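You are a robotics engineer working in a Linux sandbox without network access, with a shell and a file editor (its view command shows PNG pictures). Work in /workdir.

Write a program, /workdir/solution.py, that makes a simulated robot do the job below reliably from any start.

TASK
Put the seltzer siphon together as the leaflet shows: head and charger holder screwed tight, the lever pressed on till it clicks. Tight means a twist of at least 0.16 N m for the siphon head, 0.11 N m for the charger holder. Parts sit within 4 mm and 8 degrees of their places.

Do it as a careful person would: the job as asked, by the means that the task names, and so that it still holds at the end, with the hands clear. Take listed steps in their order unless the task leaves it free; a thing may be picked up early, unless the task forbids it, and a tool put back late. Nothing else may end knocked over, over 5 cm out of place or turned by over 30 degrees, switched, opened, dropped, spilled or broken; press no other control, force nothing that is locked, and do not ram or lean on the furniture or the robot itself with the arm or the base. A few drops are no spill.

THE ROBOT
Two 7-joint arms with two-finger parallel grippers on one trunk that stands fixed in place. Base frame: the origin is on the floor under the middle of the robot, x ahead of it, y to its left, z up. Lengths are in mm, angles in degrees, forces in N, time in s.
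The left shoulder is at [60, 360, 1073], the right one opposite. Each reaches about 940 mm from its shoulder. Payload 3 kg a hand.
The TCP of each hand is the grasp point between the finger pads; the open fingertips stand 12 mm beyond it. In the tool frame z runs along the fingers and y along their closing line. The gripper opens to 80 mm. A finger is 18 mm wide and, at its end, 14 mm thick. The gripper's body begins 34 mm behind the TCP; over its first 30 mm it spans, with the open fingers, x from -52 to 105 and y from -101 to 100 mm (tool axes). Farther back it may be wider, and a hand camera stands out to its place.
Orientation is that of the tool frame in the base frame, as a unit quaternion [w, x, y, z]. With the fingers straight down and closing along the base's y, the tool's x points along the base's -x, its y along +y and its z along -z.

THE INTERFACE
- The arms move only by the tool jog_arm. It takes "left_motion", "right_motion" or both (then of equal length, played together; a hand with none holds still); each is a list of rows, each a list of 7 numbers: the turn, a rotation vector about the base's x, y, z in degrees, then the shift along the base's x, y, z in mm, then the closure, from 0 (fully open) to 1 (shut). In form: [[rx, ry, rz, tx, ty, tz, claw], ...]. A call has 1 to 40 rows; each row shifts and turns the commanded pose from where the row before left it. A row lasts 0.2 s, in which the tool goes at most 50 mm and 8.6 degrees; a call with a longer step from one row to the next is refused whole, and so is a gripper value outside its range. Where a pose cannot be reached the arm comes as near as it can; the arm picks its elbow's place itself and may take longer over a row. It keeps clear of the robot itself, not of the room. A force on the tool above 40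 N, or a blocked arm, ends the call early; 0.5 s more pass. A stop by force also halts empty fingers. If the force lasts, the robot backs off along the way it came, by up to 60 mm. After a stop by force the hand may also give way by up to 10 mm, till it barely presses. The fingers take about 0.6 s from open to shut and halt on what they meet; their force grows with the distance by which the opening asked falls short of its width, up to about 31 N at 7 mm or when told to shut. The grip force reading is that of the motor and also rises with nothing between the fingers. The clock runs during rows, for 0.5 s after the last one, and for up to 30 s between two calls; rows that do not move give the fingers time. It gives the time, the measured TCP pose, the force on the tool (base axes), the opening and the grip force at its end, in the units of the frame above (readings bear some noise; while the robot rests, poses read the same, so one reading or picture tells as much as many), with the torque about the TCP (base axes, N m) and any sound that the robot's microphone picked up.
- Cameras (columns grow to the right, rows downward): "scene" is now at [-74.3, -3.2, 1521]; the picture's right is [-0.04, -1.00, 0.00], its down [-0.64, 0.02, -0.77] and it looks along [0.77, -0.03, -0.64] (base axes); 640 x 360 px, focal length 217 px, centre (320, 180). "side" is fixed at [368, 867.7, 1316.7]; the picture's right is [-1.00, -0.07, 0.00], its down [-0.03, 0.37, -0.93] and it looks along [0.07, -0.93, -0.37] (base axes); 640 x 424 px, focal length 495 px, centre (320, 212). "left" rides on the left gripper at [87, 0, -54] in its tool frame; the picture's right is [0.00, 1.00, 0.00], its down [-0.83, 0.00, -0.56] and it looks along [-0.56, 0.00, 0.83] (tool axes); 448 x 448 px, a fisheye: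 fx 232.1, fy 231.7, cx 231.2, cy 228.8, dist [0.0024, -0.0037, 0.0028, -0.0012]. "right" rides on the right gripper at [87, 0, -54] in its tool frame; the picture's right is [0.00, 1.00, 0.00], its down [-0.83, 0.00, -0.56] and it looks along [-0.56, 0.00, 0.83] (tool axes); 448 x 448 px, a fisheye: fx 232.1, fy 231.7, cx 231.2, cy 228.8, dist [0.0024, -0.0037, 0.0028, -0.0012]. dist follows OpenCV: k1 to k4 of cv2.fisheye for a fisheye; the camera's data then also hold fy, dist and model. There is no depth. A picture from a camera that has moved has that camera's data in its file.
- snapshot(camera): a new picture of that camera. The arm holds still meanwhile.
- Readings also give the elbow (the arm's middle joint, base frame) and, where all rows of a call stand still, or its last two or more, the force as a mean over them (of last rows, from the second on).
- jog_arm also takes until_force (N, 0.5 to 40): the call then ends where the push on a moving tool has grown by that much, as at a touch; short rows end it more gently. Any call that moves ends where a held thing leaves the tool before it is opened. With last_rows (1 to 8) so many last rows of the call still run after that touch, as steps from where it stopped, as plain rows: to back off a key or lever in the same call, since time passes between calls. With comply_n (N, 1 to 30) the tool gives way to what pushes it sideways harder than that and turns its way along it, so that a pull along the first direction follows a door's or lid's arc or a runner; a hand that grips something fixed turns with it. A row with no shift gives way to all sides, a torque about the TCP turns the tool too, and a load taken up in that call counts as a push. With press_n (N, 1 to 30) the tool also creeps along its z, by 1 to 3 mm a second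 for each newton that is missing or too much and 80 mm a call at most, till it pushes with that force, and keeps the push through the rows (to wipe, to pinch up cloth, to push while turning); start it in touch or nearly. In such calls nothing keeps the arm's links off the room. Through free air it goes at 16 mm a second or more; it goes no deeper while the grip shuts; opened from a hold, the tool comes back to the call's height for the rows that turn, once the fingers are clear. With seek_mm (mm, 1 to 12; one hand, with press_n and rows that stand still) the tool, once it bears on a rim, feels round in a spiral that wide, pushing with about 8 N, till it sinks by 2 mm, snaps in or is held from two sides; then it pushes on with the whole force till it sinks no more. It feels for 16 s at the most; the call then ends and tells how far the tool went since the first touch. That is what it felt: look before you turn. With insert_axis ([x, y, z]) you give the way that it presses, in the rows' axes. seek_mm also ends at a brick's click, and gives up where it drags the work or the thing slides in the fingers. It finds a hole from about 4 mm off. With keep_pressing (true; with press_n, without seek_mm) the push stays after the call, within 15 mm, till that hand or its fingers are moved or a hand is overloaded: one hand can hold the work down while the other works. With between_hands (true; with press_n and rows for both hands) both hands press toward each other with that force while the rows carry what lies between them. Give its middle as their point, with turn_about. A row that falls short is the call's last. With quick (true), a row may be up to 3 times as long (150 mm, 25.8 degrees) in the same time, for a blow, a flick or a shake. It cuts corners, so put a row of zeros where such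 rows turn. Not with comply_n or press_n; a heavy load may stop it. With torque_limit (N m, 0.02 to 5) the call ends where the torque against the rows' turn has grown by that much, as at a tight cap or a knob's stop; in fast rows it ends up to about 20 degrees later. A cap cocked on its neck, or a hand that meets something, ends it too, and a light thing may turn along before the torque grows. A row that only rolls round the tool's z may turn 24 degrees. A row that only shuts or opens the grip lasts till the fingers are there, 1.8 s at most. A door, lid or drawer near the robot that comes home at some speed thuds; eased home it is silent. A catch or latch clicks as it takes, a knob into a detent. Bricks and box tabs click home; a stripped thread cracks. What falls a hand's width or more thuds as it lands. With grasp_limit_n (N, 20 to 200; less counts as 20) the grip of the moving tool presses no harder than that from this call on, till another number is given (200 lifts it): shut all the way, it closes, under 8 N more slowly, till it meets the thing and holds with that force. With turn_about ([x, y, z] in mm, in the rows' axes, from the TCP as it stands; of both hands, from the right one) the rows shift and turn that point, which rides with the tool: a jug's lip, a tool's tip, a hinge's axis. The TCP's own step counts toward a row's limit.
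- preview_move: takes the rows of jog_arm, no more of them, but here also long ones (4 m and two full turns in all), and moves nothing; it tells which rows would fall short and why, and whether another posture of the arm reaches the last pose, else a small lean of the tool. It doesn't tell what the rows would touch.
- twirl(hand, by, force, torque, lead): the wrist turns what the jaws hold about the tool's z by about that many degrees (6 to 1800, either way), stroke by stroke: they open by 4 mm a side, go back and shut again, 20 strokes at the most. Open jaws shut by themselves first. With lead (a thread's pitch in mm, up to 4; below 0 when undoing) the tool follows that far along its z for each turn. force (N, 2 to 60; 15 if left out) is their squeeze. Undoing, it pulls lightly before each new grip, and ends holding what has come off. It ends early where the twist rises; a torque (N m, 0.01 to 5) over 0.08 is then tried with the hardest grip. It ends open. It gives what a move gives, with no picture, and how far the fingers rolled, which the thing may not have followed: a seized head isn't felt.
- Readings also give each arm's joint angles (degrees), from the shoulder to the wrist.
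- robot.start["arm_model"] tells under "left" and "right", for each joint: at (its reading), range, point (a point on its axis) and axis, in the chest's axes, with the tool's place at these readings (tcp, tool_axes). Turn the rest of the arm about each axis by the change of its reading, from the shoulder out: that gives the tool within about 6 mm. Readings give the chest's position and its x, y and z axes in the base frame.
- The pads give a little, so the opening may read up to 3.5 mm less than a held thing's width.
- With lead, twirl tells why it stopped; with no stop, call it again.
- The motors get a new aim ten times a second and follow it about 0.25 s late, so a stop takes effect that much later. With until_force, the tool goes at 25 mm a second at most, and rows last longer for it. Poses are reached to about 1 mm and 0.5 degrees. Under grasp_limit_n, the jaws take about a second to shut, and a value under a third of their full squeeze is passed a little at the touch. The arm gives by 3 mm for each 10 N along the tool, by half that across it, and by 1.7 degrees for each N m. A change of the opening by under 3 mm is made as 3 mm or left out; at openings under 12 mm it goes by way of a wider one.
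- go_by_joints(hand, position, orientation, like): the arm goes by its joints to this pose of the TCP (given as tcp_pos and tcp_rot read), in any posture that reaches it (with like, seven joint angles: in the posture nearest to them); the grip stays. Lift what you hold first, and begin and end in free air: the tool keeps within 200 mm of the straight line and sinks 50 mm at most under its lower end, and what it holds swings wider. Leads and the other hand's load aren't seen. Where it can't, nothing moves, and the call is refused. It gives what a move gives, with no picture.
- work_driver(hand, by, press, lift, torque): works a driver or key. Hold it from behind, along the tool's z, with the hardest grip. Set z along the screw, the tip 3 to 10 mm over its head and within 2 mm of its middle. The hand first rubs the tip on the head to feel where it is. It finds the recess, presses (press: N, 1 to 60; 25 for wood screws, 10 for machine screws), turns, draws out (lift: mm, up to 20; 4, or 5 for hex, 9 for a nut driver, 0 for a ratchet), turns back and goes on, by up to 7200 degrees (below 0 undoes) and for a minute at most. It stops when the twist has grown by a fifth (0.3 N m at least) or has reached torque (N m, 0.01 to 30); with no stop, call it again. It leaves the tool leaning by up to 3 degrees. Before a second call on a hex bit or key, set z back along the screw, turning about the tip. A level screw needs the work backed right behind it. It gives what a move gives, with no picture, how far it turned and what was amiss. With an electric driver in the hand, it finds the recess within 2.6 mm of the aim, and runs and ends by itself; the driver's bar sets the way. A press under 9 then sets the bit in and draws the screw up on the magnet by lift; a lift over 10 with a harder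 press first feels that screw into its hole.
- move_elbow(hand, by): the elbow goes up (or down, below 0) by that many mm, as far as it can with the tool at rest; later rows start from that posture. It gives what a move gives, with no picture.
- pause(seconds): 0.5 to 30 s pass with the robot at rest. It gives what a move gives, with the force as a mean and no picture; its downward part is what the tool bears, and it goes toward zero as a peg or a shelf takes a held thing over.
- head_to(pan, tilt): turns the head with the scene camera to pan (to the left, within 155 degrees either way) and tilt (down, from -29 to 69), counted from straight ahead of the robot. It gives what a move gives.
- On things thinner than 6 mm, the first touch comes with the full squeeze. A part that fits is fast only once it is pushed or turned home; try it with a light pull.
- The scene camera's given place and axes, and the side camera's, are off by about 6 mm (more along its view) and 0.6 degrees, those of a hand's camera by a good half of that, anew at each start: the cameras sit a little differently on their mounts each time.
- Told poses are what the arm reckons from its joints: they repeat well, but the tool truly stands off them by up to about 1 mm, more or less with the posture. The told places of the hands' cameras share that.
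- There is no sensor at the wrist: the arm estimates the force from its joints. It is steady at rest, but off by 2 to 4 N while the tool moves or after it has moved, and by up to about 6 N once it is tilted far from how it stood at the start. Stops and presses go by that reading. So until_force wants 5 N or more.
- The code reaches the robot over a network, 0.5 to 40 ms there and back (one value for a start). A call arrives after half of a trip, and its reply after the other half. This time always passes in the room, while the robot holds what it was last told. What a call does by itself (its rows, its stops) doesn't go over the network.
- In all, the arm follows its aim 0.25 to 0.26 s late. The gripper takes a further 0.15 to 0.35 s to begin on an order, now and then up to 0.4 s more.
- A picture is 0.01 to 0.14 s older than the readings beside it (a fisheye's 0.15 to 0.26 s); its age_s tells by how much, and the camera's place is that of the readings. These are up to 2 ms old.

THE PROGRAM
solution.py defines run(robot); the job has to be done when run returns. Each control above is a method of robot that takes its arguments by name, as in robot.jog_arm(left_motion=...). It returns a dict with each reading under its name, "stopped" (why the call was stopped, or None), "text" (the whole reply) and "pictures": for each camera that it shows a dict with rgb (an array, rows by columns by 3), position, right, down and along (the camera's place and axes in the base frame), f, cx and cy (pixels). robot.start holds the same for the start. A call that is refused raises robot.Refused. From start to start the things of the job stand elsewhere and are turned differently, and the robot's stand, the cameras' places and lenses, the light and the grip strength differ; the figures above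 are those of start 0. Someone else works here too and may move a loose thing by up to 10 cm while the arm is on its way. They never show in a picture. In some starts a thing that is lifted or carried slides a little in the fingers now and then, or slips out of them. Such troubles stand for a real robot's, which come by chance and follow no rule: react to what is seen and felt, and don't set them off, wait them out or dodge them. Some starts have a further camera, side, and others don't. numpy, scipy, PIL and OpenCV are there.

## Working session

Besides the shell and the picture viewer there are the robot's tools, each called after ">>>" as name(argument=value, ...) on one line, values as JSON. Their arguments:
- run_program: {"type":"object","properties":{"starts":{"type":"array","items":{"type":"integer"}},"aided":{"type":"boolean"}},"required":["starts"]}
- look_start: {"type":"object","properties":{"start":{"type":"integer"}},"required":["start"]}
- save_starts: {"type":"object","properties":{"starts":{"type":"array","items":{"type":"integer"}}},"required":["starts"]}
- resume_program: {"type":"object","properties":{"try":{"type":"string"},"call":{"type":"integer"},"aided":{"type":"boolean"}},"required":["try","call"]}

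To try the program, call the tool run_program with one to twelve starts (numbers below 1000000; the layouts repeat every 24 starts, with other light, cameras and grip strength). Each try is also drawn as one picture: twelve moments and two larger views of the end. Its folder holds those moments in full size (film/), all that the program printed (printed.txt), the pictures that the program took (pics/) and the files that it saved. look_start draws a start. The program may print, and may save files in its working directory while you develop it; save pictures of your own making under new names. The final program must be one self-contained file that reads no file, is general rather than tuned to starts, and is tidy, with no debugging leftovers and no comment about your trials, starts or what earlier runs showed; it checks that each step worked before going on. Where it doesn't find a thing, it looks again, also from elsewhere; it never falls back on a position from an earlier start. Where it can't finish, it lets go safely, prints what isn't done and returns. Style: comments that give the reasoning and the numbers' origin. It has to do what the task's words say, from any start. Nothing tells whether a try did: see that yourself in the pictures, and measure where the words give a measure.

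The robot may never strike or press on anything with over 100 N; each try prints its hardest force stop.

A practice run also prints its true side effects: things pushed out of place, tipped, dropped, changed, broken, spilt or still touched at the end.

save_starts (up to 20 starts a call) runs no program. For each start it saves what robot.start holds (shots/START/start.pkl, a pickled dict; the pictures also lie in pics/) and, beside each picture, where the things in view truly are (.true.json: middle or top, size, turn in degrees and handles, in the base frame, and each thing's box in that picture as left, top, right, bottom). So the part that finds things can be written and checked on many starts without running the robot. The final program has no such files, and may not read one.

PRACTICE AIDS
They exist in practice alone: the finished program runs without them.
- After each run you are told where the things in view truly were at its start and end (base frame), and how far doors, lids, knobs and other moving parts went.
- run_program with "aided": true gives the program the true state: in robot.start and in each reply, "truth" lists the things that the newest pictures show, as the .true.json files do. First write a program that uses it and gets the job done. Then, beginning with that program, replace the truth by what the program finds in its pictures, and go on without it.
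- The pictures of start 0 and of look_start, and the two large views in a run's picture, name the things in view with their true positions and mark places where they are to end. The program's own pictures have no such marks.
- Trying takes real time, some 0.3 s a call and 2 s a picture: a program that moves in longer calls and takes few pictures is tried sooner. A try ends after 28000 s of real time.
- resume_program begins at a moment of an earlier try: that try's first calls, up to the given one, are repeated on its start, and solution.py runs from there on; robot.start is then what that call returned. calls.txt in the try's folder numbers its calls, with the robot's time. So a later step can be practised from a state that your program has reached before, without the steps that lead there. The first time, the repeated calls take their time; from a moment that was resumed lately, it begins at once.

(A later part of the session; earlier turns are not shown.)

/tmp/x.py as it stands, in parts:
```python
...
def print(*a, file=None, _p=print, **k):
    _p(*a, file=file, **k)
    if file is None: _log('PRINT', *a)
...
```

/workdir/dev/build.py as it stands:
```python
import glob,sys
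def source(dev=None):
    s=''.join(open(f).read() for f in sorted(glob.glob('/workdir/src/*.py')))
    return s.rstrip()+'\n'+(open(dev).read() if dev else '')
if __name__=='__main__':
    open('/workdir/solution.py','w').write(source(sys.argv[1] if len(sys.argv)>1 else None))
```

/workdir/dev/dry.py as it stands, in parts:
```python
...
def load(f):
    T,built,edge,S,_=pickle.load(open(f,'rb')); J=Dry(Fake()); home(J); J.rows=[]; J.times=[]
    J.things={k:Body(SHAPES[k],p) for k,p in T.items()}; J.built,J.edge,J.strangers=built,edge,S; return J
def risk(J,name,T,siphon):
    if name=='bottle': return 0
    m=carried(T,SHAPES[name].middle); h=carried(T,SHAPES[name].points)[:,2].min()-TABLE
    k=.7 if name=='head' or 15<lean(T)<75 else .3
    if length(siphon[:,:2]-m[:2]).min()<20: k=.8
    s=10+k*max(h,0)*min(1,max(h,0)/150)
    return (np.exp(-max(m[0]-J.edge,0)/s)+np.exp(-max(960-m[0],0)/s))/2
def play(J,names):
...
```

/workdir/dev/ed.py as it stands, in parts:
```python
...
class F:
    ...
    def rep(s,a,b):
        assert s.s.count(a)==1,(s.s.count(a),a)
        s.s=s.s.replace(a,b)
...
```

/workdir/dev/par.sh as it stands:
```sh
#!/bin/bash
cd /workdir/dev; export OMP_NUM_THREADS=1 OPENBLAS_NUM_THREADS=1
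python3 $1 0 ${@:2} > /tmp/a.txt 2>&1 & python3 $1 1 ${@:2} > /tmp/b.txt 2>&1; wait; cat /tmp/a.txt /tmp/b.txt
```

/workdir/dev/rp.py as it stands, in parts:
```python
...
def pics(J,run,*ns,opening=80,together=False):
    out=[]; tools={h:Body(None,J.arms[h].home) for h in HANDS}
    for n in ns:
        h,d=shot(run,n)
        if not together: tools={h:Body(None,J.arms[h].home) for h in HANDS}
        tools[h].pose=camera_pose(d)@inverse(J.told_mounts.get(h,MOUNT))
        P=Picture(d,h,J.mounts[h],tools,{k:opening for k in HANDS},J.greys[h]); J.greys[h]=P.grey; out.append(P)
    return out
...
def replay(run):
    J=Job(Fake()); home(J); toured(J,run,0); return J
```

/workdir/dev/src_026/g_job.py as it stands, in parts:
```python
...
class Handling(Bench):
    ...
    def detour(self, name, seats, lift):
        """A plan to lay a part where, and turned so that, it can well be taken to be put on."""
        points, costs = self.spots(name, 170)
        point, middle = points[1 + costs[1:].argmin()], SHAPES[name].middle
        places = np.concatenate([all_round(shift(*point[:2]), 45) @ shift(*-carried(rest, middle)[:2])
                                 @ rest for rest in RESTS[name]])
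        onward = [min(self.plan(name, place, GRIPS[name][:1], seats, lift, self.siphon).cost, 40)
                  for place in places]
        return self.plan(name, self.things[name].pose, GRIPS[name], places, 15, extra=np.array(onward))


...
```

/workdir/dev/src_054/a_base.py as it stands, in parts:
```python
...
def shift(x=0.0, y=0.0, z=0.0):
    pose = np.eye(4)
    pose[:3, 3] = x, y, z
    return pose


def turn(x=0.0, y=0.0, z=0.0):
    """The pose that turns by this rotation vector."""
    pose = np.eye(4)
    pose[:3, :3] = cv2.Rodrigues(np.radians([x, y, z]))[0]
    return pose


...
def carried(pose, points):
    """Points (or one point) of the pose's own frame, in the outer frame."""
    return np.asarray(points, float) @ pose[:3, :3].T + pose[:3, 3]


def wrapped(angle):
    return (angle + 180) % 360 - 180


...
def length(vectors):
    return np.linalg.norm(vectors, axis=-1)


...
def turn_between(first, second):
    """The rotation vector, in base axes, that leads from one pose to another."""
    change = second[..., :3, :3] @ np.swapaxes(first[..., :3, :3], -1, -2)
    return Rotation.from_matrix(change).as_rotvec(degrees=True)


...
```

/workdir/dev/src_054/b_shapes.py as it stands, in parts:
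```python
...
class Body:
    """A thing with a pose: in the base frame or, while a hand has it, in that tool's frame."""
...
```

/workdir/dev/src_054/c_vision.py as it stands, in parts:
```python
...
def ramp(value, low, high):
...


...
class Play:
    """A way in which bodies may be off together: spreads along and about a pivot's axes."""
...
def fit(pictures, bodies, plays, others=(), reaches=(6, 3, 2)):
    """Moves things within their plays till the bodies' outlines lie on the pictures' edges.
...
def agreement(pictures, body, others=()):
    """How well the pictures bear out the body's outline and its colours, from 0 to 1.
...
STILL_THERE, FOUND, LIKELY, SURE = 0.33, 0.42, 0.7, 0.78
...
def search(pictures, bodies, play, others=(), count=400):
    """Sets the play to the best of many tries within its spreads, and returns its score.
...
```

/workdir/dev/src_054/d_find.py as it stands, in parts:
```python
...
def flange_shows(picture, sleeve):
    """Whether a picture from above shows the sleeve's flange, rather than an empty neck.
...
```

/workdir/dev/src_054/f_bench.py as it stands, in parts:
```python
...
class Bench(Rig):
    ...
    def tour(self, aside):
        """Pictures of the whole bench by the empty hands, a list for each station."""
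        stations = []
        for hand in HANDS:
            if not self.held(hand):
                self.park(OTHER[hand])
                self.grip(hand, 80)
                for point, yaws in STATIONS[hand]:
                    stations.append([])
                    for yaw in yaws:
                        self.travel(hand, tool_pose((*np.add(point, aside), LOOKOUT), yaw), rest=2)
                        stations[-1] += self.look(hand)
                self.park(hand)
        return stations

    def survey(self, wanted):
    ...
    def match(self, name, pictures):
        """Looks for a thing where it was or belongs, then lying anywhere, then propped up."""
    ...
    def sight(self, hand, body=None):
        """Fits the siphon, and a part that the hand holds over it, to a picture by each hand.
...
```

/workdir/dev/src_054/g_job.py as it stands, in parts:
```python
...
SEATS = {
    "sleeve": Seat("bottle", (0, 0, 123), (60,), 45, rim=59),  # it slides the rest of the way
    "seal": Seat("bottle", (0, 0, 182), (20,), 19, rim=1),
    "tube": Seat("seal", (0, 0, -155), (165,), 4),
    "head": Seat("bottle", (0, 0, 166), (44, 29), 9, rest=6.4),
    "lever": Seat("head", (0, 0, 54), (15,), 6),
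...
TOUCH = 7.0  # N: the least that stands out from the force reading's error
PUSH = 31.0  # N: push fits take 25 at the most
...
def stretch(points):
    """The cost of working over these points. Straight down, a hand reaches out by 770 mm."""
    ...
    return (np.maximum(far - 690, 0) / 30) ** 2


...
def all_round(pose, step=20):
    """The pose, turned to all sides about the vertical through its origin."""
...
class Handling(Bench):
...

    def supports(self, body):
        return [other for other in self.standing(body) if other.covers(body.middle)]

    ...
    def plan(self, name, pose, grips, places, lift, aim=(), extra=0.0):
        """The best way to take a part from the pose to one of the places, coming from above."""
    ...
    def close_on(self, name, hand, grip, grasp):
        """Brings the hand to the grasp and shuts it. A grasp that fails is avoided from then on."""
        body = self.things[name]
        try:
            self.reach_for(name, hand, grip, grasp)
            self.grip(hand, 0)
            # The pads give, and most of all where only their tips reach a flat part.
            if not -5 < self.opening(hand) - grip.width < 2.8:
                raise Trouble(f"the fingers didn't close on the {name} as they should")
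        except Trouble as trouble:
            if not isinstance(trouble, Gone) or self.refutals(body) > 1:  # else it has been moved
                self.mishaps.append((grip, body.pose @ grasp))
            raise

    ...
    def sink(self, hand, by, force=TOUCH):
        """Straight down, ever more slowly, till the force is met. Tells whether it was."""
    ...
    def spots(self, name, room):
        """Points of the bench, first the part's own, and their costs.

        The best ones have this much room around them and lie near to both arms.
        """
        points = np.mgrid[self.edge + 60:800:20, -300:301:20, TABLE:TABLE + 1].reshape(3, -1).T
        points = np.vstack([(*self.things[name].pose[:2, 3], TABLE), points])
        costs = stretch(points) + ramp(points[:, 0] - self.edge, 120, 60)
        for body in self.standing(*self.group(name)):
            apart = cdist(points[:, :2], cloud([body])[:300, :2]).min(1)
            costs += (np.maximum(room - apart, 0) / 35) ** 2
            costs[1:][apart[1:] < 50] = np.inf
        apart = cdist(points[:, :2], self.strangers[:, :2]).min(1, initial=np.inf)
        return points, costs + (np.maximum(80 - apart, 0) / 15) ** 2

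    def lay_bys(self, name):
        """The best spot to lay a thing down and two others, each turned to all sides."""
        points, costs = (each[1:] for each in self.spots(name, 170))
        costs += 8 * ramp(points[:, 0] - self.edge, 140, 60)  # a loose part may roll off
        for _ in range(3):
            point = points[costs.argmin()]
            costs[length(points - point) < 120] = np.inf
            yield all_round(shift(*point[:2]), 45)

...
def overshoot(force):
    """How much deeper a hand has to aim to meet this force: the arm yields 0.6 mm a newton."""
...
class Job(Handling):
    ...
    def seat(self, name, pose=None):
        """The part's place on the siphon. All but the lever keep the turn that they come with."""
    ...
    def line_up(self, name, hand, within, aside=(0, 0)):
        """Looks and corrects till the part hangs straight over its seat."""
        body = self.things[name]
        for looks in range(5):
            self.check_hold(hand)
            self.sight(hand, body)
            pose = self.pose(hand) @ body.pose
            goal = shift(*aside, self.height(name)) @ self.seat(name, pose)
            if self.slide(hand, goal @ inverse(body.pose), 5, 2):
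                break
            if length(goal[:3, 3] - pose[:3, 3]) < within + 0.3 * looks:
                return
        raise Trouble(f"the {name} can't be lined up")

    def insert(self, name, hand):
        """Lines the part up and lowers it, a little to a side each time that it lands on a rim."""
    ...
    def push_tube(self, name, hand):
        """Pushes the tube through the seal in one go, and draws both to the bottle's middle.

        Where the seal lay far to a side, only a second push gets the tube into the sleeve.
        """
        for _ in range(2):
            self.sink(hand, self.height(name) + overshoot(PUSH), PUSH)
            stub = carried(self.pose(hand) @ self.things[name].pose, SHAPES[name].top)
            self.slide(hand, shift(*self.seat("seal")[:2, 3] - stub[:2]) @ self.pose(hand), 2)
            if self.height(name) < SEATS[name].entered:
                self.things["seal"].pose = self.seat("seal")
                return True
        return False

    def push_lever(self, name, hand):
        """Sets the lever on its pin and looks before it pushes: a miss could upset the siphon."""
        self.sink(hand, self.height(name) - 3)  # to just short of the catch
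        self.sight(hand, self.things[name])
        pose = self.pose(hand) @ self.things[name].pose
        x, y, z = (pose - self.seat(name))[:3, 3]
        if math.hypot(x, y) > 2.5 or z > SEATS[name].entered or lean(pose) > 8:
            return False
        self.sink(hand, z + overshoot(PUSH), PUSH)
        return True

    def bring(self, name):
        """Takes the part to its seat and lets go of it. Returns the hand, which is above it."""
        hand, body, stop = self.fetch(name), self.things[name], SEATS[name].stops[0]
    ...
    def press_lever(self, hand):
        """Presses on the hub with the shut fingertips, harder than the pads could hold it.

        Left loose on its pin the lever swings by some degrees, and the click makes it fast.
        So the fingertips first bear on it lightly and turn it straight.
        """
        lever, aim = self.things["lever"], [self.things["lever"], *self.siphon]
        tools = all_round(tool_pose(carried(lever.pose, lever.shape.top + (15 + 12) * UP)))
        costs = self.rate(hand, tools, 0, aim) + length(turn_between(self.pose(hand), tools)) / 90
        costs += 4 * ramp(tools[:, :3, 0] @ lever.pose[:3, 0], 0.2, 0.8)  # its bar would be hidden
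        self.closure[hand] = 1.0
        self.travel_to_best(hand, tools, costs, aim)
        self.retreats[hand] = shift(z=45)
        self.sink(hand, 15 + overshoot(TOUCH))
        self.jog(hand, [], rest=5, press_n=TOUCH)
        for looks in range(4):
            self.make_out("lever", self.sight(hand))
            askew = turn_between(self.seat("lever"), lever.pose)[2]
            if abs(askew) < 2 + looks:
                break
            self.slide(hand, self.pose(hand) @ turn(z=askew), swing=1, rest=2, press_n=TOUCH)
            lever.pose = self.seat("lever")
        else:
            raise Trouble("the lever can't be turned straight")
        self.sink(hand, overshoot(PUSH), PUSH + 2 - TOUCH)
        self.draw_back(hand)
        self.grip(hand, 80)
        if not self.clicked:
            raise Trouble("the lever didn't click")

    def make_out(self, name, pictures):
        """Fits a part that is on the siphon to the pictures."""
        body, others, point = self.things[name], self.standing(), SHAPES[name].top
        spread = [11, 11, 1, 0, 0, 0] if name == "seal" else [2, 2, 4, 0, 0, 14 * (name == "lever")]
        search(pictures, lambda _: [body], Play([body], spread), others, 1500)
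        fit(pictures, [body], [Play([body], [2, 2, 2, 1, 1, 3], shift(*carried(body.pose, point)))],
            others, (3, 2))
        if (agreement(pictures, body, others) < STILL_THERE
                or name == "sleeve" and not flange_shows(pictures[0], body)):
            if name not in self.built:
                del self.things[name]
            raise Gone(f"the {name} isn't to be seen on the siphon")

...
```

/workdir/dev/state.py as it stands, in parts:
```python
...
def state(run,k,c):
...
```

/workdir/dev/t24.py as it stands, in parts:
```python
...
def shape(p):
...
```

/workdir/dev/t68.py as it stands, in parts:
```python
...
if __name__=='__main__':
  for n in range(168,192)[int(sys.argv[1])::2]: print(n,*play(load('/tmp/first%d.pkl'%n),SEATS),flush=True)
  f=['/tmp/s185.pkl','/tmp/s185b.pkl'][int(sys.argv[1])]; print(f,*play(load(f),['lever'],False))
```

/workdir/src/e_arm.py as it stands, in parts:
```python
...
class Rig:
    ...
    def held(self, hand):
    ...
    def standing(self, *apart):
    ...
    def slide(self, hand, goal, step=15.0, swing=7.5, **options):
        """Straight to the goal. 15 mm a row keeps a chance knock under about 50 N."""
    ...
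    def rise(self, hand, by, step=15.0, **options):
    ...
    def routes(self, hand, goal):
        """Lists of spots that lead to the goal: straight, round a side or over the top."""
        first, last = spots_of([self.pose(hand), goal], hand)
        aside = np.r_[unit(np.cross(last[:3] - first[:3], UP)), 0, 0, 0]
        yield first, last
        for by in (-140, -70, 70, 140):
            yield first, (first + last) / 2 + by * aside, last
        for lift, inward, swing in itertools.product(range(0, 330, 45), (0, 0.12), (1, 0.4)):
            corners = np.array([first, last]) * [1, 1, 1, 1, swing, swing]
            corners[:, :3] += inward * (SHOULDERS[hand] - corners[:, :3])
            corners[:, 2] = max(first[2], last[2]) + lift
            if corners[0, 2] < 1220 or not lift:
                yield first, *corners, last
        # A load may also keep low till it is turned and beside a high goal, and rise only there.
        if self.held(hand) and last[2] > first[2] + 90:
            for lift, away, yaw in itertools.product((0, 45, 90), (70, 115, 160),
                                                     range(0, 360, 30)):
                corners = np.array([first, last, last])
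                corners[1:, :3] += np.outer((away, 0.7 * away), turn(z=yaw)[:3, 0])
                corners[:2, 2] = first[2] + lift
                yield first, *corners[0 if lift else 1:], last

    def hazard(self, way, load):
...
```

```bash
cd /workdir && python3 - <<'E'
import glob,re
# lever pushes in the logged runs: depth of the grip and whether the first push clicked
for f in sorted(glob.glob('runs/0[45]*/log.txt')):
    L=open(f).read().split('\n'); t=[i for i,l in enumerate(L) if ' take lever' in l]
    if not t or f[5:8] in ('049','050','051','052','059'): continue
    i=t[-1]; seg=[]
    for l in L[i+1:]:
        if ' take ' in l: break
        if '!' in l or 'sank' in l: seg.append(l)
    s=' '.join(('click' if 'snap' in l or 'click' in l else 'stop') if '!' in l else re.search(r'sank (\[.*?\])',l)[1].replace('np.float64','') for l in seg)
    print(f[5:17],re.search(r'at \[(.*?)\]',L[i])[1].split()[2],L[i].split()[-1],s[:70],end=' || ')
E
```

```text
040_start132 744.1 25.9 [(3.4)] click [(-1.8)] || 040_start135 744.2 42.3 [(3.0)] click [(-1.7)] || 040_start141 746.3 30.9 [(3.0)] click [(-1.4)] || 040_start142 743.1 34.1 [(2.5)] click [(-1.1)] || 040_start143 744.1 30.8 [(3.4)] click [(-2.1)] || 041_start0/l 746.1 30.6  || 041_start2/l 746.1 0.1  || 041_start4/l 745.9 36.9 [] || 041_start7/l 743.9 30.6 [] || 042_start135 744.4 41.8 [(2.6)] click [(-2.4)] || 042_start138 744.4 31.4 [(3.6)] click [(-2.5)] || 042_start139 745.7 27.1 [(3.6)] click [(-2.4)] || 042_start140 743.8 26.2 stop [(12.5)] stop [(12.2)] stop [(12.4)] stop [(12.2)] stop [(12.0)]  || 042_start144 743.4 26.6 [(3.3)] click [(-1.1)] || 042_start145 744.4 28.9 [(3.2)] click [(-2.0)] || 042_start146 745.6 24.7 [(2.9)] click [(-2.1)] || 042_start147 743.9 25.8 [(3.3)] click [(-2.9)] || 043_start12/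 743.7 34.3 [(2.8)] click [(-2.3)] || 043_start20/ 743.6 30.4 [(3.1)] click [(-1.2)] || 043_start3/l 743.5 31.5 [(2.7)] click [(-1.5)] || 043_start5/l 745.4 29.7 [(3.1)] click [(-2.7)] || 043_start7/l 744.7 31.0 [(3.0)] click [(-1.8)] || 044_start1/l 743.9 34.5 [(3.5)] click [(-1.6)] || 044_start16/ 744. 45.3 [(3.1)] click [(-0.7)] || 044_start21/ 746.4 39.9 [(3.0)] click [(-1.5)] || 044_start8/l 744.3 25.0 [(3.5)] click [(-3.7)] || 044_start9/l 744.7 39.8 [(3.2)] click [(-0.2)] || 046_start157 743.8 40.6 [(2.6)] click [(-3.4)] || 046_start159 743.6 24.3  || 046_start160 743.9 30.2 [(2.6)] click [(-2.9)] || 047_start159 744.4 23.2 click [] || 047_start165 745.6 29.3 [(2.5)] click [(-3.2)] || 047_start166 744.2 32.6 click [] || 055_start192 744.2 38.3 [(3.1)] click [(-1.2)] || 055_start193 744.2 23.8 [(3.2)] stop [(-2.0)] stop [] click [] || 055_start197 744.3 33.8 [(3.1)] click [(-2.6)] || 055_start199 744.6 23.4 [(1.9)] click [(-2.7)] || 055_start201 744.9 43.9 [(3.3)] click [(-0.9)] || 
```

```bash
cd /workdir && python3 - <<'E'
import sys; sys.path.insert(0,'dev')
from ed import F
with F('src/g_job.py') as f:
    f.rep('''        self.sink(hand, z + overshoot(PUSH), PUSH)
        return True
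''','''        self.sink(hand, z + overshoot(PUSH), PUSH)
        if not self.clicked:
            self.rise(hand, 2)  # the tips may have slid down to the head, and would drag it along
        return True
''')
    f.rep('''        body, others, point = self.things[name], self.standing(), SHAPES[name].top
        spread = [11, 11, 1, 0, 0, 0] if name == "seal" else [2, 2, 4, 0, 0, 14 * (name == "lever")]
        search(pictures, lambda _: [body], Play([body], spread), others, 1500)
        fit(pictures, [body], [Play([body], [2, 2, 2, 1, 1, 3], shift(*carried(body.pose, point)))],
            others, (3, 2))
        if (agreement(pictures, body, others) < STILL_THERE
                or name == "sleeve" and not flange_shows(pictures[0], body)):
''','''        body, most = self.things[name], 0.0
        others = self.standing(body)
        spread = [11, 11, 1, 0, 0, 0] if name == "seal" else [2, 2, 4, 0, 0, 14 * (name == "lever")]
        swinging = name == "lever" and name not in self.built and not self.clicked
        for pose in all_round(body.pose) if swinging else [body.pose]:
            guess = Body(body.shape, pose)
            search(pictures, lambda _, guess=guess: [guess], Play([guess], spread), others, 1500)
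            top = shift(*carried(guess.pose, body.shape.top))
            fit(pictures, [guess], [Play([guess], [2, 2, 2, 1, 1, 3], top)], others, (3, 2))
            score = agreement(pictures, guess, others)
            if score > most:
                body.pose, most = guess.pose, score
            if most > SURE:
                break
        if most < STILL_THERE or name == "sleeve" and not flange_shows(pictures[0], body):
''')
    f.rep("Left loose on its pin the lever swings by some degrees, and the click makes it fast.","Left loose on its pin the lever swings to a side, and the click makes it fast.")
    f.rep("self.slide(hand, self.pose(hand) @ turn(z=askew), swing=1, rest=2, press_n=TOUCH)","self.slide(hand, self.pose(hand) @ turn(z=askew), swing=1, rest=2, press_n=TOUCH)")
E
grep -n "SURE\b.*=\|^FOUND\|STILL_THERE.*=" src/c_vision.py src/d_find.py; grep -n "^def agreement" -A32 src/c_vision.py; grep -c "click" runs/049*/log.txt runs/05[0-2]*/log.txt; grep -A14 "take lever" runs/055_start193/log.txt | tail -13 | cut -c1-200
```

```text
src/c_vision.py:261:STILL_THERE, FOUND, LIKELY, SURE = 0.33, 0.42, 0.7, 0.78
234:def agreement(pictures, body, others=()):
235-    """How well the pictures bear out the body's outline and its colours, from 0 to 1.
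236-
237-    The outline has to show on all sides: one long edge of something else is not enough.
238-    """
239-    found, due, likes, stuffs = np.zeros(6), np.zeros(6), [], []
240-    for picture in pictures:
241-        outline = Outline(picture, body, others)
242-        if len(outline.points):
243-            offsets, clearness = outline.edges(2)
244-            hit = (ramp(clearness, 0.15, 0.7) * ramp(abs(offsets), 1.8, 0.6)).max(0)
245-            weight = outline.weight * np.where(outline.border, 1, 0.2)
246-            outward = np.einsum("njp,np->jn", outline.flow, outline.normal)
247-            sector = np.floor(np.arctan2(outward[1], outward[0]) * 3 / np.pi).astype(int) % 6
248-            found += np.bincount(sector, weight * hit, 6)
249-            due += np.bincount(sector, weight, 6)
250-        like, stuff = outline.colours()
251-        likes, stuffs = np.r_[likes, like], np.r_[stuffs, stuff]
252-    if due.sum() < 8:
253-        return 0.0
254-    edges = np.average(np.sqrt(found / (due + 1e-9)), weights=np.sqrt(due)) ** 2
255-    shares = [likes[stuffs == each].mean() for each in set(stuffs) if (stuffs == each).sum() > 5]
256-    return edges * ramp(min(shares, default=0.0), 0.05, 0.5)
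257-
258-
259-# Agreements: parts get 0.5 to 0.95, shadows and other things up to about 0.4, bare bench 0.2.
260-# A part that is taken to lie in a wrong way can still get 0.65.
261-STILL_THERE, FOUND, LIKELY, SURE = 0.33, 0.42, 0.7, 0.78
262-
263-# Evenly strewn points in a six-sided box (steps of square roots of primes never line up).
264-STREWN = (np.arange(4000)[:, None] * np.sqrt([2, 3, 5, 7, 11, 13]) + 0.5) % 1 * 2 - 1
265-
266-
runs/052_start1/log.txt:0
runs/052_start138/log.txt:0
runs/052_start16/log.txt:0
runs/052_start179/log.txt:0
runs/052_start5/log.txt:0
runs/052_start8/log.txt:0
c290 t592  sight k60 head err[ 0.4 -0.7  0.3] dyaw -0.8 | lever err[ 1.2 -0.7 -0.2] dyaw 0.3 slid [-1.1  0.1 -0.7  0.  -0.3 -1. ] [0.94, 0.58, 0.77, 0.57, 0.76, 0.58, 0.76, 0.56, 0.75, 0.58, 0.76, 0.0
c293 t593  sight k61 head err[ 0.1 -0.3  0.3] dyaw -0.8 | lever err[ 0.8 -1.1 -0.3] dyaw 0.2 slid [-0.7  0.  -0.3  0.  -0.2 -1. ] [0.94, 0.59, 0.76, 0.65, 0.79, 0.6, 0.76]
c295 t597  sank [np.float64(3.2)] at [699.5   1.7 967.5 -48.8   0.1  -0.3] op 18.5
c297 t597  sight k62 head err[-0.1 -1.5  0.3] dyaw 1.2 | lever err[ 0.9 -0.5 -1. ] dyaw 0.2 slid [-1.2  0.1 -0.8  0.  -0.5 -1. ] [0.97, 0.45, 0.63, 0.44, 0.63, 0.43, 0.62, 0.44, 0.63, 0.41, 0.6, 0.2, 
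c298 t597    ! l stopped in row 16 (left hand): the force on the tool changed by as much as was asked; the commanded pose now l  F [-0.2, 0.5, 5.6] 
c298 t601  sank [np.float64(-2.0)] at [700.2   1.5 962.8 -48.7  -0.2  -0.6] op 18.5
c302 t608    ! l stopped in row 11 (left hand): the force on the tool changed by as much as was asked; the commanded pose now l  F [2.8, -0.4, 1.4] 
c302 t611  sank [] at [700.7   1.1 980.6  39.8  -0.   -0.1] op 0.0
c305 t612  sight k63 head err[-0.2 -0.2  0.3] dyaw 0.9 |  [0.95]
c308 t614  sight k64 head err[-0.2 -1.2  0.3] dyaw 0.7 |  [0.96]
c309 t614    ! l stopped in row 13 (left hand): the force on the tool changed by as much as was asked; the commanded pose now l snap F [0.9, -0.2, 3.0] 
c309 t618  sank [] at [701.7   0.  979.7  36.8  -0.6  -0. ] op 0.0
c315 t631  confirm k65 r charger err[-0.3 -1.3  0.4] [0.99]grep: runs/049*/log.txt: No such file or directory
```

```bash
cd /workdir/dev && ls ../runs/052_start1 | head -20 | tr '\n' ' '; cat > t72.py <<'E'
# the lever on its pin, looked for all round: from the true turn, and from wrong ones
from top import *
def trial(J,P,true):
    out=[]
    for off in (0,40,-70,150):
        J.things['lever']=Body(SHAPES['lever'],J.seat('lever')@turn(z=off)); J.heard=''; t=time.time()
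        try: J.make_out('lever',P); b=J.things['lever']; out.append('%.1f (%.2f, %.1fs)'%(turn_between(J.seat('lever'),b.pose)[2],agreement(P,b,J.standing()),time.time()-t))
        except Gone: out.append('gone')
    return 'true %s:'%true,*out
for d in sorted(glob.glob('/workdir/runs/052_*'))+['/workdir/runs/055_start193']:
    run=d.split('/')[-1]
    for l in open(d+'/log.txt'):
        m=re.match(r'c(\d+) t\d+  sight k(\d+) head.*\|  \[',l)
        if m:
            J=state(run.replace('_start','s'),int(m[2]),int(m[1])); t=J.d['truth']
            if 'lever' in J.built or 'lever' not in t: continue
            print(run,m[2],*trial(J,J.pics,wrapped(t['lever']['yaw']-t['head']['yaw'])),flush=True)
J=replay('054s193'); J.built=['bottle','sleeve','seal','tube','head']
for k in ('sleeve','seal','tube'): del J.things[k]
J.things['bottle'].pose=shift(618,137,730); J.things['head'].pose=shift(618,137,896)@turn(z=152)
for ns,op in (((291,292),0),((369,370),80),((375,376),80),((380,381),80)):
    P=pics(J,'054s193',*ns,opening=op,together=True); J.look=lambda *h:P; J.things.pop('lever',0); J.sight('left'); print(ns,*trial(J,P,-39))
E
python3 t72.py
```

```text
calls.txt film film.png k001.pkl k002.pkl k003.pkl k004.pkl k005.pkl k006.pkl k007.pkl k008.pkl k009.pkl k010.pkl k011.pkl k012.pkl k013.pkl k014.pkl k015.pkl k016.pkl k017.pkl 052_start1 44 true -6.0: -5.1 (0.64, 0.9s) -5.1 (0.64, 0.9s) -3.5 (0.62, 0.9s) -3.5 (0.62, 0.9s)
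052_start1 45 true -3.0: -4.6 (0.63, 0.9s) -4.6 (0.63, 0.9s) -0.5 (0.60, 0.9s) -0.5 (0.60, 0.9s)
052_start138 52 true -3.0: -7.3 (0.72, 1.0s) -7.3 (0.72, 1.0s) -6.8 (0.70, 0.9s) -6.8 (0.70, 0.9s)
052_start138 53 true 0.0: -4.3 (0.69, 0.9s) -4.3 (0.69, 0.8s) -2.3 (0.65, 0.9s) -2.3 (0.65, 0.9s)
052_start16 42 true -9.0: -7.3 (0.70, 1.0s) -7.3 (0.70, 0.9s) -7.2 (0.70, 0.9s) -7.2 (0.70, 0.9s)
052_start16 43 true -2.0: -0.3 (0.68, 1.0s) -0.3 (0.68, 0.9s) 0.3 (0.68, 0.9s) 0.3 (0.68, 0.9s)
052_start179 42 true -6.0: -7.0 (0.74, 0.9s) -7.0 (0.74, 0.9s) -6.8 (0.74, 0.9s) -6.8 (0.74, 1.0s)
052_start179 43 true 0.0: 0.2 (0.75, 1.0s) 0.2 (0.75, 0.9s) 0.2 (0.74, 0.9s) 0.2 (0.74, 0.9s)
052_start5 44 true 9.0: 9.3 (0.75, 1.0s) 9.3 (0.75, 0.9s) 9.5 (0.76, 1.0s) 9.5 (0.76, 0.9s)
052_start5 45 true 0.0: -0.3 (0.73, 1.0s) -0.3 (0.73, 0.9s) -0.4 (0.72, 0.9s) -0.4 (0.72, 0.9s)
052_start8 42 true -1.0: 0.9 (0.70, 0.9s) 0.9 (0.70, 0.9s) 0.9 (0.68, 0.9s) 0.9 (0.68, 1.0s)
055_start193 63 true 4.0: 1.5 (0.71, 1.0s) 1.5 (0.71, 0.9s) 2.4 (0.70, 1.0s) 2.4 (0.70, 0.9s)
055_start193 64 true 1.0: -0.9 (0.73, 0.9s) -0.9 (0.73, 0.9s) -0.2 (0.72, 0.9s) -0.2 (0.72, 0.9s)
(291, 292) true -39: -36.4 (0.66, 0.9s) -36.4 (0.66, 0.9s) -36.7 (0.66, 1.0s) -36.7 (0.66, 0.9s)
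(369, 370) true -39: -41.8 (0.79, 1.0s) -41.8 (0.79, 0.9s) -42.6 (0.77, 1.0s) -42.6 (0.77, 1.0s)
(375, 376) true -39: -41.2 (0.73, 1.0s) -41.2 (0.73, 1.0s) -42.5 (0.71, 1.0s) -42.5 (0.71, 0.9s)
(380, 381) true -39: -40.5 (0.57, 0.9s) -40.5 (0.57, 0.9s) -38.8 (0.57, 1.0s) -38.8 (0.57, 1.0s)
```

```bash
cd /workdir && python3 - <<'E'
import sys; sys.path.insert(0,'dev')
from ed import F
with F('src/e_arm.py') as f:
    f.rep('''        # A load may also keep low till it is turned and beside a high goal, and rise only there.
        if self.held(hand) and last[2] > first[2] + 90:
            for lift, away, yaw in itertools.product((0, 45, 90), (70, 115, 160),
                                                     range(0, 360, 30)):
                corners = np.array([first, last, last])
                corners[1:, :3] += np.outer((away, 0.7 * away), turn(z=yaw)[:3, 0])
                corners[:2, 2] = first[2] + lift
                yield first, *corners[0 if lift else 1:], last
''','''        if not self.held(hand):
            return
        # A load may also keep low till it is beside the goal, turned already or not yet.
        for lift, away, yaw, turned in itertools.product(
                (0, 45, 90), (70, 115, 160, 205), range(0, 360, 30), (last, first)):
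            corners = np.array([first, [*last[:4], *turned[4:]], last])
            corners[1:, :3] += np.outer((away, 0.7 * away), turn(z=yaw)[:3, 0])
            corners[:, 2] = np.maximum(first[2] + lift, (0, 0, last[2]))
            if turned is last or length(last[4:] - first[4:]) > 10:
                yield first, *corners[0 if lift else 1:], last
''')
with F('src/g_job.py') as f:
    f.rep('''        costs = stretch(points) + ramp(points[:, 0] - self.edge, 120, 60)
''','''        costs = stretch(points) + 8 * ramp(points[:, 0] - self.edge, 160, 60)
''')
    f.rep('''        costs += 8 * ramp(points[:, 0] - self.edge, 140, 60)  # a loose part may roll off
''','')
    f.rep('''        The best ones have this much room around them and lie near to both arms.
''','''        The best ones have this much room around them and lie near to both arms, but not near
        the front edge, where a loose part may roll off.
''')
E
cd dev; timeout 570 ./par.sh dry.py || cat /tmp/a.txt /tmp/b.txt
```

```text
0 11.8 B[686  40]+100 sle l 17/1.1(+148 0°) sea r 23/1.1(+187 0°) tub l 17/1.3(+159 0°) hea r 22/2.4(+155 0°) lev r 37/1.7(+172 0°) cha l 14/1.5(+122 0°) hol r 52/2.6(+145 0°)
2 11.0 B[598 120]+60 sle l 18/1.1(+192 0°) sea l 16/1.2(+161 0°) tub r 17/1.3(+208 0°) hea l 21/2.9(+188 0°) lev r 34/1.6(+168 0°) cha r 21/1.3(+205 0°) hol r 32/1.6(+166 0°)
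4 11.0 B[698 -40]+160 sle l 17/0.9(+228 0°) sea l 16/1.0(+160 0°) tub l 17/1.0(+211 0°) hea r 18/2.2(+224 0°) lev r 35/1.6(+174 0°) cha r 16/2.7(+58 0°) hol r 31/1.6(+277 0°)
6 13.6 B[598 180]+60 sle l 17/1.1(+157 0°) sea l 16/1.4(+110 0°) tub l 19/1.1(+217 0°) hea r 28/3.3(+114 0°) lev r 33/2.0(+115 0°) cha l 27/2.1(+210 0°) hol r 36/2.6(+158 0°)
8 24.0 B[678 -40]+139 sle l 18/1.2(+231 0°) sea l 17/1.0(+210 0°) tub r 15/1.1(+191 0°) hea r 19/2.3(+194 0°) lev r 17/1.2(+189 0°) cha l 21/1.9(+196 0°) hol l 94/15.4(+195 90°)
10 10.8 B[746  20]+159 sle l 17/1.1(+223 0°) sea r 14/1.5(+98 0°) tub l 17/1.2(+189 0°) hea r 23/2.7(+138 0°) lev r 27/1.6(+180 0°) cha r 14/1.2(+199 0°) hol r 34/1.5(+153 0°)
12 9.5 B[698   0]+160 sle l 18/0.9(+228 0°) sea l 16/1.0(+230 0°) tub l 19/1.0(+211 0°) hea r 19/1.9(+231 0°) lev r 27/1.8(+216 0°) cha r 20/1.5(+106 0°) hol r 31/1.4(+259 0°)
14 13.0 B[ 598 -140]+60 sle l 26/2.5(+260 0°) sea l 20/1.3(+181 0°) tub l 21/1.3(+166 0°) hea r 18/2.4(+176 0°) lev l 26/2.3(+109 0°) cha l 18/1.5(+179 0°) hol l 45/1.8(+135 0°)
16 9.9 B[718  40]+180 sle l 17/1.0(+180 0°) sea l 14/1.2(+139 0°) tub l 16/1.0(+209 0°) hea r 15/2.3(+164 0°) lev r 35/1.1(+232 0°) cha l 16/1.5(+93 0°) hol r 38/1.7(+140 0°)
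18 10.4 B[618  40]+80 sle l 18/1.0(+197 0°) sea l 16/1.2(+199 0°) tub l 19/1.3(+139 0°) hea r 22/2.4(+192 0°) lev r 21/1.8(+185 0°) cha r 20/1.2(+138 0°) hol r 53/1.6(+155 0°)
20 11.2 B[698  40]+159 sle l 18/0.8(+159 0°) sea r 13/1.3(+114 0°) tub l 17/1.0(+211 0°) hea r 17/2.3(+209 0°) lev r 40/1.2(+216 0°) cha r 21/1.5(+196 0°) hol l 44/3.1(+128 52°)
22 12.6 B[666 100]+80 sle l 16/1.1(+177 0°) sea r 23/1.3(+130 0°) tub l 18/1.4(+139 0°) hea r 24/3.3(+143 0°) lev r 28/1.6(+167 0°) cha r 28/1.8(+129 0°) hol r 70/2.2(+186 0°)
mean risk, rows, max t, mean t [ 12.4  190.5    4.12   1.59]
1 10.1 B[698   0]+160 sle l 17/0.8(+228 0°) sea r 18/1.3(+109 0°) tub l 18/1.0(+211 0°) hea r 19/2.3(+187 0°) lev l 53/1.9(+87 0°) cha r 18/1.1(+175 0°) hol r 35/1.6(+202 0°)
3 13.5 B[609 140]+70 sle l 17/1.1(+188 0°) sea l 15/1.4(+121 0°) tub l 17/1.3(+130 0°) hea r 17/2.9(+121 0°) lev r 25/1.4(+164 0°) cha r 22/2.5(+89 0°) hol r 52/3.0(+105 0°)
5 12.4 B[594 -20]+60 sle l 18/1.4(+230 0°) sea l 17/1.3(+181 0°) tub l 21/1.4(+119 0°) hea r 22/2.8(+155 0°) lev l 37/1.4(+176 0°) cha r 18/1.8(+120 0°) hol r 38/2.3(+190 0°)
7 10.6 B[718   0]+180 sle l 17/0.8(+180 0°) sea l 15/1.0(+129 0°) tub l 17/1.0(+209 0°) hea r 17/2.2(+226 0°) lev r 40/1.5(+194 0°) cha l 16/2.2(+77 0°) hol r 54/1.9(+119 0°)
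9 14.2 B[598 160]+60 sle l 19/1.2(+196 0°) sea r 15/1.3(+146 0°) tub l 17/1.1(+203 0°) hea r 22/3.4(+114 0°) lev r 19/1.7(+132 0°) cha l 16/2.6(+48 0°) hol r 33/2.9(+90 0°)
11 10.0 B[658 -20]+119 sle l 17/1.2(+232 0°) sea r 18/1.1(+190 0°) tub r 15/1.1(+179 0°) hea r 24/2.0(+190 0°) lev r 30/2.0(+199 0°) cha r 23/1.1(+230 0°) hol r 34/1.5(+228 0°)
13 14.5 B[ 598 -160]+60 sle l 24/2.3(+234 4°) sea l 16/1.6(+110 0°) tub l 23/1.4(+111 0°) hea r 21/2.5(+186 0°) lev r 30/1.8(+182 0°) cha l 22/1.6(+204 0°) hol r 58/3.3(+159 52°)
15 12.6 B[598 -20]+59 sle l 23/2.2(+292 0°) sea l 17/1.3(+181 0°) tub l 17/1.1(+166 0°) hea r 22/2.6(+168 0°) lev r 34/1.9(+167 0°) cha r 15/1.2(+188 0°) hol l 38/2.2(+153 0°)
17 10.9 B[618 -40]+80 sle l 17/1.0(+177 0°) sea r 18/1.1(+201 0°) tub r 18/1.3(+139 0°) hea r 23/3.0(+156 0°) lev r 22/1.7(+164 0°) cha l 17/1.3(+183 0°) hol r 46/1.5(+199 0°)
19 11.6 B[598 140]+60 sle l 17/1.1(+196 0°) sea r 15/1.3(+145 0°) tub l 18/1.1(+157 0°) hea r 24/2.6(+171 0°) lev l 19/2.3(+113 0°) cha l 17/1.3(+215 0°) hol r 56/2.0(+247 0°)
21 13.6 B[ 594 -160]+60 sle l 27/2.5(+231 4°) sea l 17/1.4(+175 0°) tub l 23/1.3(+210 0°) hea r 20/3.0(+182 0°) lev l 30/2.3(+146 0°) cha l 19/1.4(+175 0°) hol l 60/1.7(+181 0°)
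23 12.3 B[598 140]+60 sle l 18/1.1(+177 0°) sea r 17/1.3(+181 0°) tub l 18/1.4(+119 0°) hea r 26/3.1(+175 0°) lev r 48/2.3(+168 0°) cha r 17/1.4(+138 0°) hol r 36/1.8(+116 0°)
mean risk, rows, max t, mean t [ 12.19 189.92   4.57   1.64]
```

```bash
cd /workdir/dev && sed -i "s#/tmp/first#firsts/first#; s#/tmp/s185#firsts/s185#g" t68.py && timeout 570 ./par.sh t68.py | cut -c1-420; cat t12.py | grep -A6 "def say"
```

```text
168 [bottle r37/0->[686.  40.] 0] sle l2/24 sea r2/12 tub l1/12 hea r1/0 Hr19 lev r1/0 cha l0/0 INF [holder r12/23->[ 674. -140.] 90] hol r6/35 Hr17
170 [bottle l39/0->[598. 120.] 0] sle l2/24 sea l0/12 tub r1/24 hea l1/12 Hr20 lev r4/12 cha r1/0 hol r6/35 Hl21
172 [bottle r24/0->[698. -40.] 0] sle l2/24 sea l1/12 tub l1/12 hea r1/12 Hl20 lev r1/0 cha r0/0 hol r8/45 Hl17
174 [bottle r33/12->[598. 180.] 0] sle l2/24 sea l0/0 tub l0/12 hea r1/0 Hr20 lev r3/0 cha l0/0 hol r8/24 Hr17
176 [bottle r33/0->[678. -40.] 0] sle l2/12 sea l1/12 tub r1/12 hea r1/0 Hr19 lev r1/12 cha l1/12 INF [holder r10/35->[618. 180.] 90] hol l6/35 Hr19
178 [bottle r38/0->[746.  20.] 0] sle l3/24 sea r2/12 tub l3/35 hea r2/0 Hl19 lev r4/24 cha r0/12 hol r6/35 Hl17
180 [bottle l19/0->[698.   0.] 0] sle l2/24 sea l0/0 tub l1/12 hea r1/0 Hr19 lev r1/0 cha r1/12 hol r6/35 Hr17
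182 [bottle l31/0->[ 598. -140.] 0] sle l2/12 sea l0/0 tub l0/0 hea r1/0 Hl21 lev l2/0 cha l1/24 l21/12 [holder l6/0->[610.  60.] 90] hol l6/35 Hr19
184 [bottle r26/0->[718.  40.] 0] sle l2/24 sea l0/0 tub l0/0 hea r1/12 Hr19 lev r1/0 cha l0/0 hol r6/45 Hr17
186 [bottle l32/0->[618.  40.] 0] sle l2/24 sea l1/12 tub l1/12 hea r1/0 Hr19 lev r0/0 cha r4/35 r116/12 [holder r7/12->[ 570. -140.] 90] hol r6/35 Hl17
188 [bottle l25/0->[698.  40.] 0] sle l2/24 sea r0/12 tub l0/0 hea r1/12 Hr19 lev r2/0 cha r0/0 r18/24 [holder r7/0->[ 598. -132.] 90] hol r6/45 Hl17
190 [bottle l40/0->[666. 100.] 0] sle l2/24 sea r1/0 tub l1/24 hea r1/12 Hl19 lev r1/0 cha r1/0 r47/12 [holder r14/23->[686. -80.] 90] hol r6/35 Hl17
firsts/s185.pkl [bottle l71/75->[ 718. -100.] 0] INF [lever l57/13->[646.  81.] 96] INF [lever r13/24->[620.  48.] 29] lev r0/0
169 [bottle l23/0->[698.   0.] 0] sle l2/24 sea r0/12 tub l1/12 hea r1/0 Hr18 INF [lever r3/24->[ 583. -175.] 0] lev l1/0 cha r2/24 hol r8/24 Hl17
171 sle l2/24 sea l0/12 tub l0/0 hea r1/0 Hr19 lev r1/0 cha r2/24 hol r6/35 Hr18
173 [bottle l40/12->[594. -20.] 0] sle l2/24 sea l1/12 tub l0/0 hea r4/12 Hr19 lev l6/0 cha r3/24 hol r6/35 Hl17
175 [bottle r23/0->[718.   0.] 0] sle l2/24 sea l0/0 tub l1/12 hea r1/0 Hr19 lev r2/0 cha l0/12 r84/12 [holder r7/12->[ 618. -160.] 90] hol r6/35 Hl17
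177 [bottle l31/0->[598. 160.] 0] sle l2/24 sea r0/0 tub l1/24 hea r1/0 Hr19 lev r2/12 cha l0/12 hol r6/45 Hr17
179 [bottle r20/0->[658. -20.] 0] sle l2/12 sea r0/12 tub r0/12 hea r2/0 Hl19 lev r1/0 cha r1/0 hol r6/35 Hr18
181 [bottle r40/0->[ 598. -160.] 0] sle l2/12 sea l0/0 tub l1/12 hea r2/24 Hl19 lev r4/0 cha l0/0 r84/12 [holder r7/12->[618. 120.] 90] hol r6/35 HNinf
183 [bottle l40/0->[598. -20.] 0] sle l2/24 sea l0/0 tub l0/0 hea r2/0 Hl21 INF [lever r2/12->[ 577. -200.] 0] lev r0/0 cha r2/24 hol l7/35 Hl17
185 [bottle l30/0->[618. -40.] 0] sle l3/24 sea r0/0 tub r1/12 hea r3/24 Hl20 lev r3/12 cha l2/12 hol r6/35 Hl17
187 [bottle l32/12->[598. 140.] 0] sle l2/24 sea r0/0 tub l0/12 hea r1/0 Hr20 lev l1/12 cha l0/0 INF [holder r7/12->[618. -72.] 90] hol r6/45 Hr17
189 [bottle l38/12->[ 594. -160.] 0] sle l2/12 sea l0/0 tub l1/0 hea r1/12 Hl21 lev l4/24 cha l1/12 r86/12 [holder r13/12->[722.  -0.] 90] hol l6/45 Hl17
191 [bottle r33/0->[598. 140.] 0] sle l2/12 sea r0/12 tub l0/0 hea r1/0 Hr20 lev r2/0 cha r0/0 hol r7/35 Hr21
firsts/s185b.pkl [bottle l58/75->[678. -60.] 0] INF [lever l15/24->[614.  79.] 29] lev l0/0
def say(p,pose): 
    if p.cost==np.inf: return 'INF'
    t=pose@p.grasp; return '%s%.0f/%d'%(p.hand[0],p.cost,round(np.degrees(np.arccos(min(1,-t[2,2])))))
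if __name__=='__main__':
  for n in range(24)[int(sys.argv[1])::2]:
    J=fakejob(n); t=time.time(); out=[]
    def lift(name,plan): out.append('[%s %s->%s]'%(name,say(plan,J.things[name].pose),plan.place[:2,3].round()))
```

```bash
cd /workdir && python3 - <<'E'
import sys; sys.path.insert(0,'dev')
from ed import F
with F('src/g_job.py') as f:
    f.rep('''    def supports(self, body):
''','''    def where(self, name):
        body = self.things[name]
        return self.pose(body.hand) @ body.pose if body.hand else body.pose

    def supports(self, body):
''')
    f.rep("points = np.vstack([(*self.things[name].pose[:2, 3], TABLE), points])","points = np.vstack([(*self.where(name)[:2, 3], TABLE), points])")
    f.rep('''        points, costs = (each[1:] for each in self.spots(name, 170))
''','''        points, costs = self.spots(name, 170)
        passing = length(np.linspace(points[0], points, 8)[1:] - self.where("bottle")[:3, 3]).min(0)
        costs += length(points - points[0]) / 150 + 5 * ramp(passing, 110, 60) * (name != "bottle")
        costs[0] = np.inf
''')
    f.rep('''        """The best spot to lay a thing down and two others, each turned to all sides."""
''','''        """The best spot to lay a thing down and two others, each turned to all sides.

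        A spot behind the siphon costs more, since the thing would have to be lifted over that.
        """
''')
    f.rep('''        body = self.things[name]
        pose = self.pose(body.hand) @ body.pose if body.hand else body.pose
        return pose[2, 3] - self.seat(name)[2, 3]
''','''        return self.where(name)[2, 3] - self.seat(name)[2, 3]
''')
    f.rep('''            pose = self.pose(hand) @ body.pose
            goal = shift(*aside''','''            pose = self.where(name)
            goal = shift(*aside''')
    f.rep("stub = carried(self.pose(hand) @ self.things[name].pose, SHAPES[name].top)","stub = carried(self.where(name), SHAPES[name].top)")
    f.rep("        pose = self.pose(hand) @ self.things[name].pose\n        x, y, z","        pose = self.where(name)\n        x, y, z")
E
cd dev; cat > t73.py <<'E'
from dry import *
tot=[]
for n in [168+int(x) for x in sys.argv[2:]][int(sys.argv[1])::2]:
    J=load('firsts/first%d.pkl'%n); d=[]; sd=J.set_down
    def down(name,plan): d.append('%s %s%.0f %s'%(name,plan.hand[0],plan.cost,carried(plan.place,SHAPES[name].middle)[:2].round())); sd(name,plan)
    J.set_down=down; o=play(J,SEATS); print(n%24,'%.1f'%sum(risk(J,*r) for r in J.rows),o[0],*o[5:],d[1:],flush=True)
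E
timeout 570 ./par.sh t73.py 0 1 7 8 13 14 15 18 19 20 21 22 3 23
```

```text
0 11.8 B[686  40]+100 lev r 37/1.7(+172 0°) cha l 14/1.5(+122 0°) hol r 52/2.6(+145 0°) ['holder r12 [ 646. -140.]']
7 10.6 B[718   0]+180 lev r 40/1.5(+194 0°) cha l 16/2.2(+77 0°) hol r 54/1.9(+119 0°) ['holder r7 [ 598. -140.]']
13 14.5 B[ 598 -160]+60 lev r 30/1.8(+182 0°) cha l 22/1.6(+204 0°) hol r 58/3.3(+159 52°) ['holder r7 [598. 140.]']
15 12.6 B[598 -20]+59 lev r 34/1.9(+167 0°) cha r 15/1.2(+188 0°) hol l 38/2.2(+153 0°) ['lever r2 [ 598. -200.]']
19 11.6 B[598 140]+60 lev l 19/2.3(+113 0°) cha l 17/1.3(+215 0°) hol r 56/2.0(+247 0°) ['holder r7 [ 618. -100.]']
21 13.6 B[ 594 -160]+60 lev l 30/2.3(+146 0°) cha l 19/1.4(+175 0°) hol l 60/1.7(+181 0°) ['holder r13 [694.   0.]']
3 13.5 B[609 140]+70 lev r 25/1.4(+164 0°) cha r 22/2.5(+89 0°) hol r 52/3.0(+105 0°) []
1 10.1 B[698   0]+160 lev l 53/1.9(+87 0°) cha r 18/1.1(+175 0°) hol r 35/1.6(+202 0°) ['lever r3 [ 598. -160.]']
8 16.4 B[678 -40]+139 lev r 17/1.2(+189 0°) cha l 21/1.9(+196 0°) hol r 93/7.8(+238 90°) ['holder r11 [ 598. -200.]']
14 13.0 B[ 598 -140]+60 lev l 26/2.3(+109 0°) cha l 18/1.5(+179 0°) hol l 45/1.8(+135 0°) ['holder l6 [638.  60.]']
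18 10.4 B[618  40]+80 lev r 21/1.8(+185 0°) cha r 20/1.2(+138 0°) hol r 53/1.6(+155 0°) ['holder r7 [ 598. -140.]']
20 11.2 B[698  40]+159 lev r 40/1.2(+216 0°) cha r 21/1.5(+196 0°) hol l 44/3.1(+128 52°) ['holder r7 [ 598. -160.]']
22 12.6 B[666 100]+80 lev r 28/1.6(+167 0°) cha r 28/1.8(+129 0°) hol r 70/2.2(+186 0°) ['holder r14 [ 706. -100.]']
23 12.3 B[598 140]+60 lev r 48/2.3(+168 0°) cha r 17/1.4(+138 0°) hol r 36/1.8(+116 0°) []
```

```bash
cd /workdir && python3 dev/build.py && awk 'length>100' solution.py; python3 dev/build.py dev/wrap.py && python3 -c "import solution"
```

```text
(no output)
```

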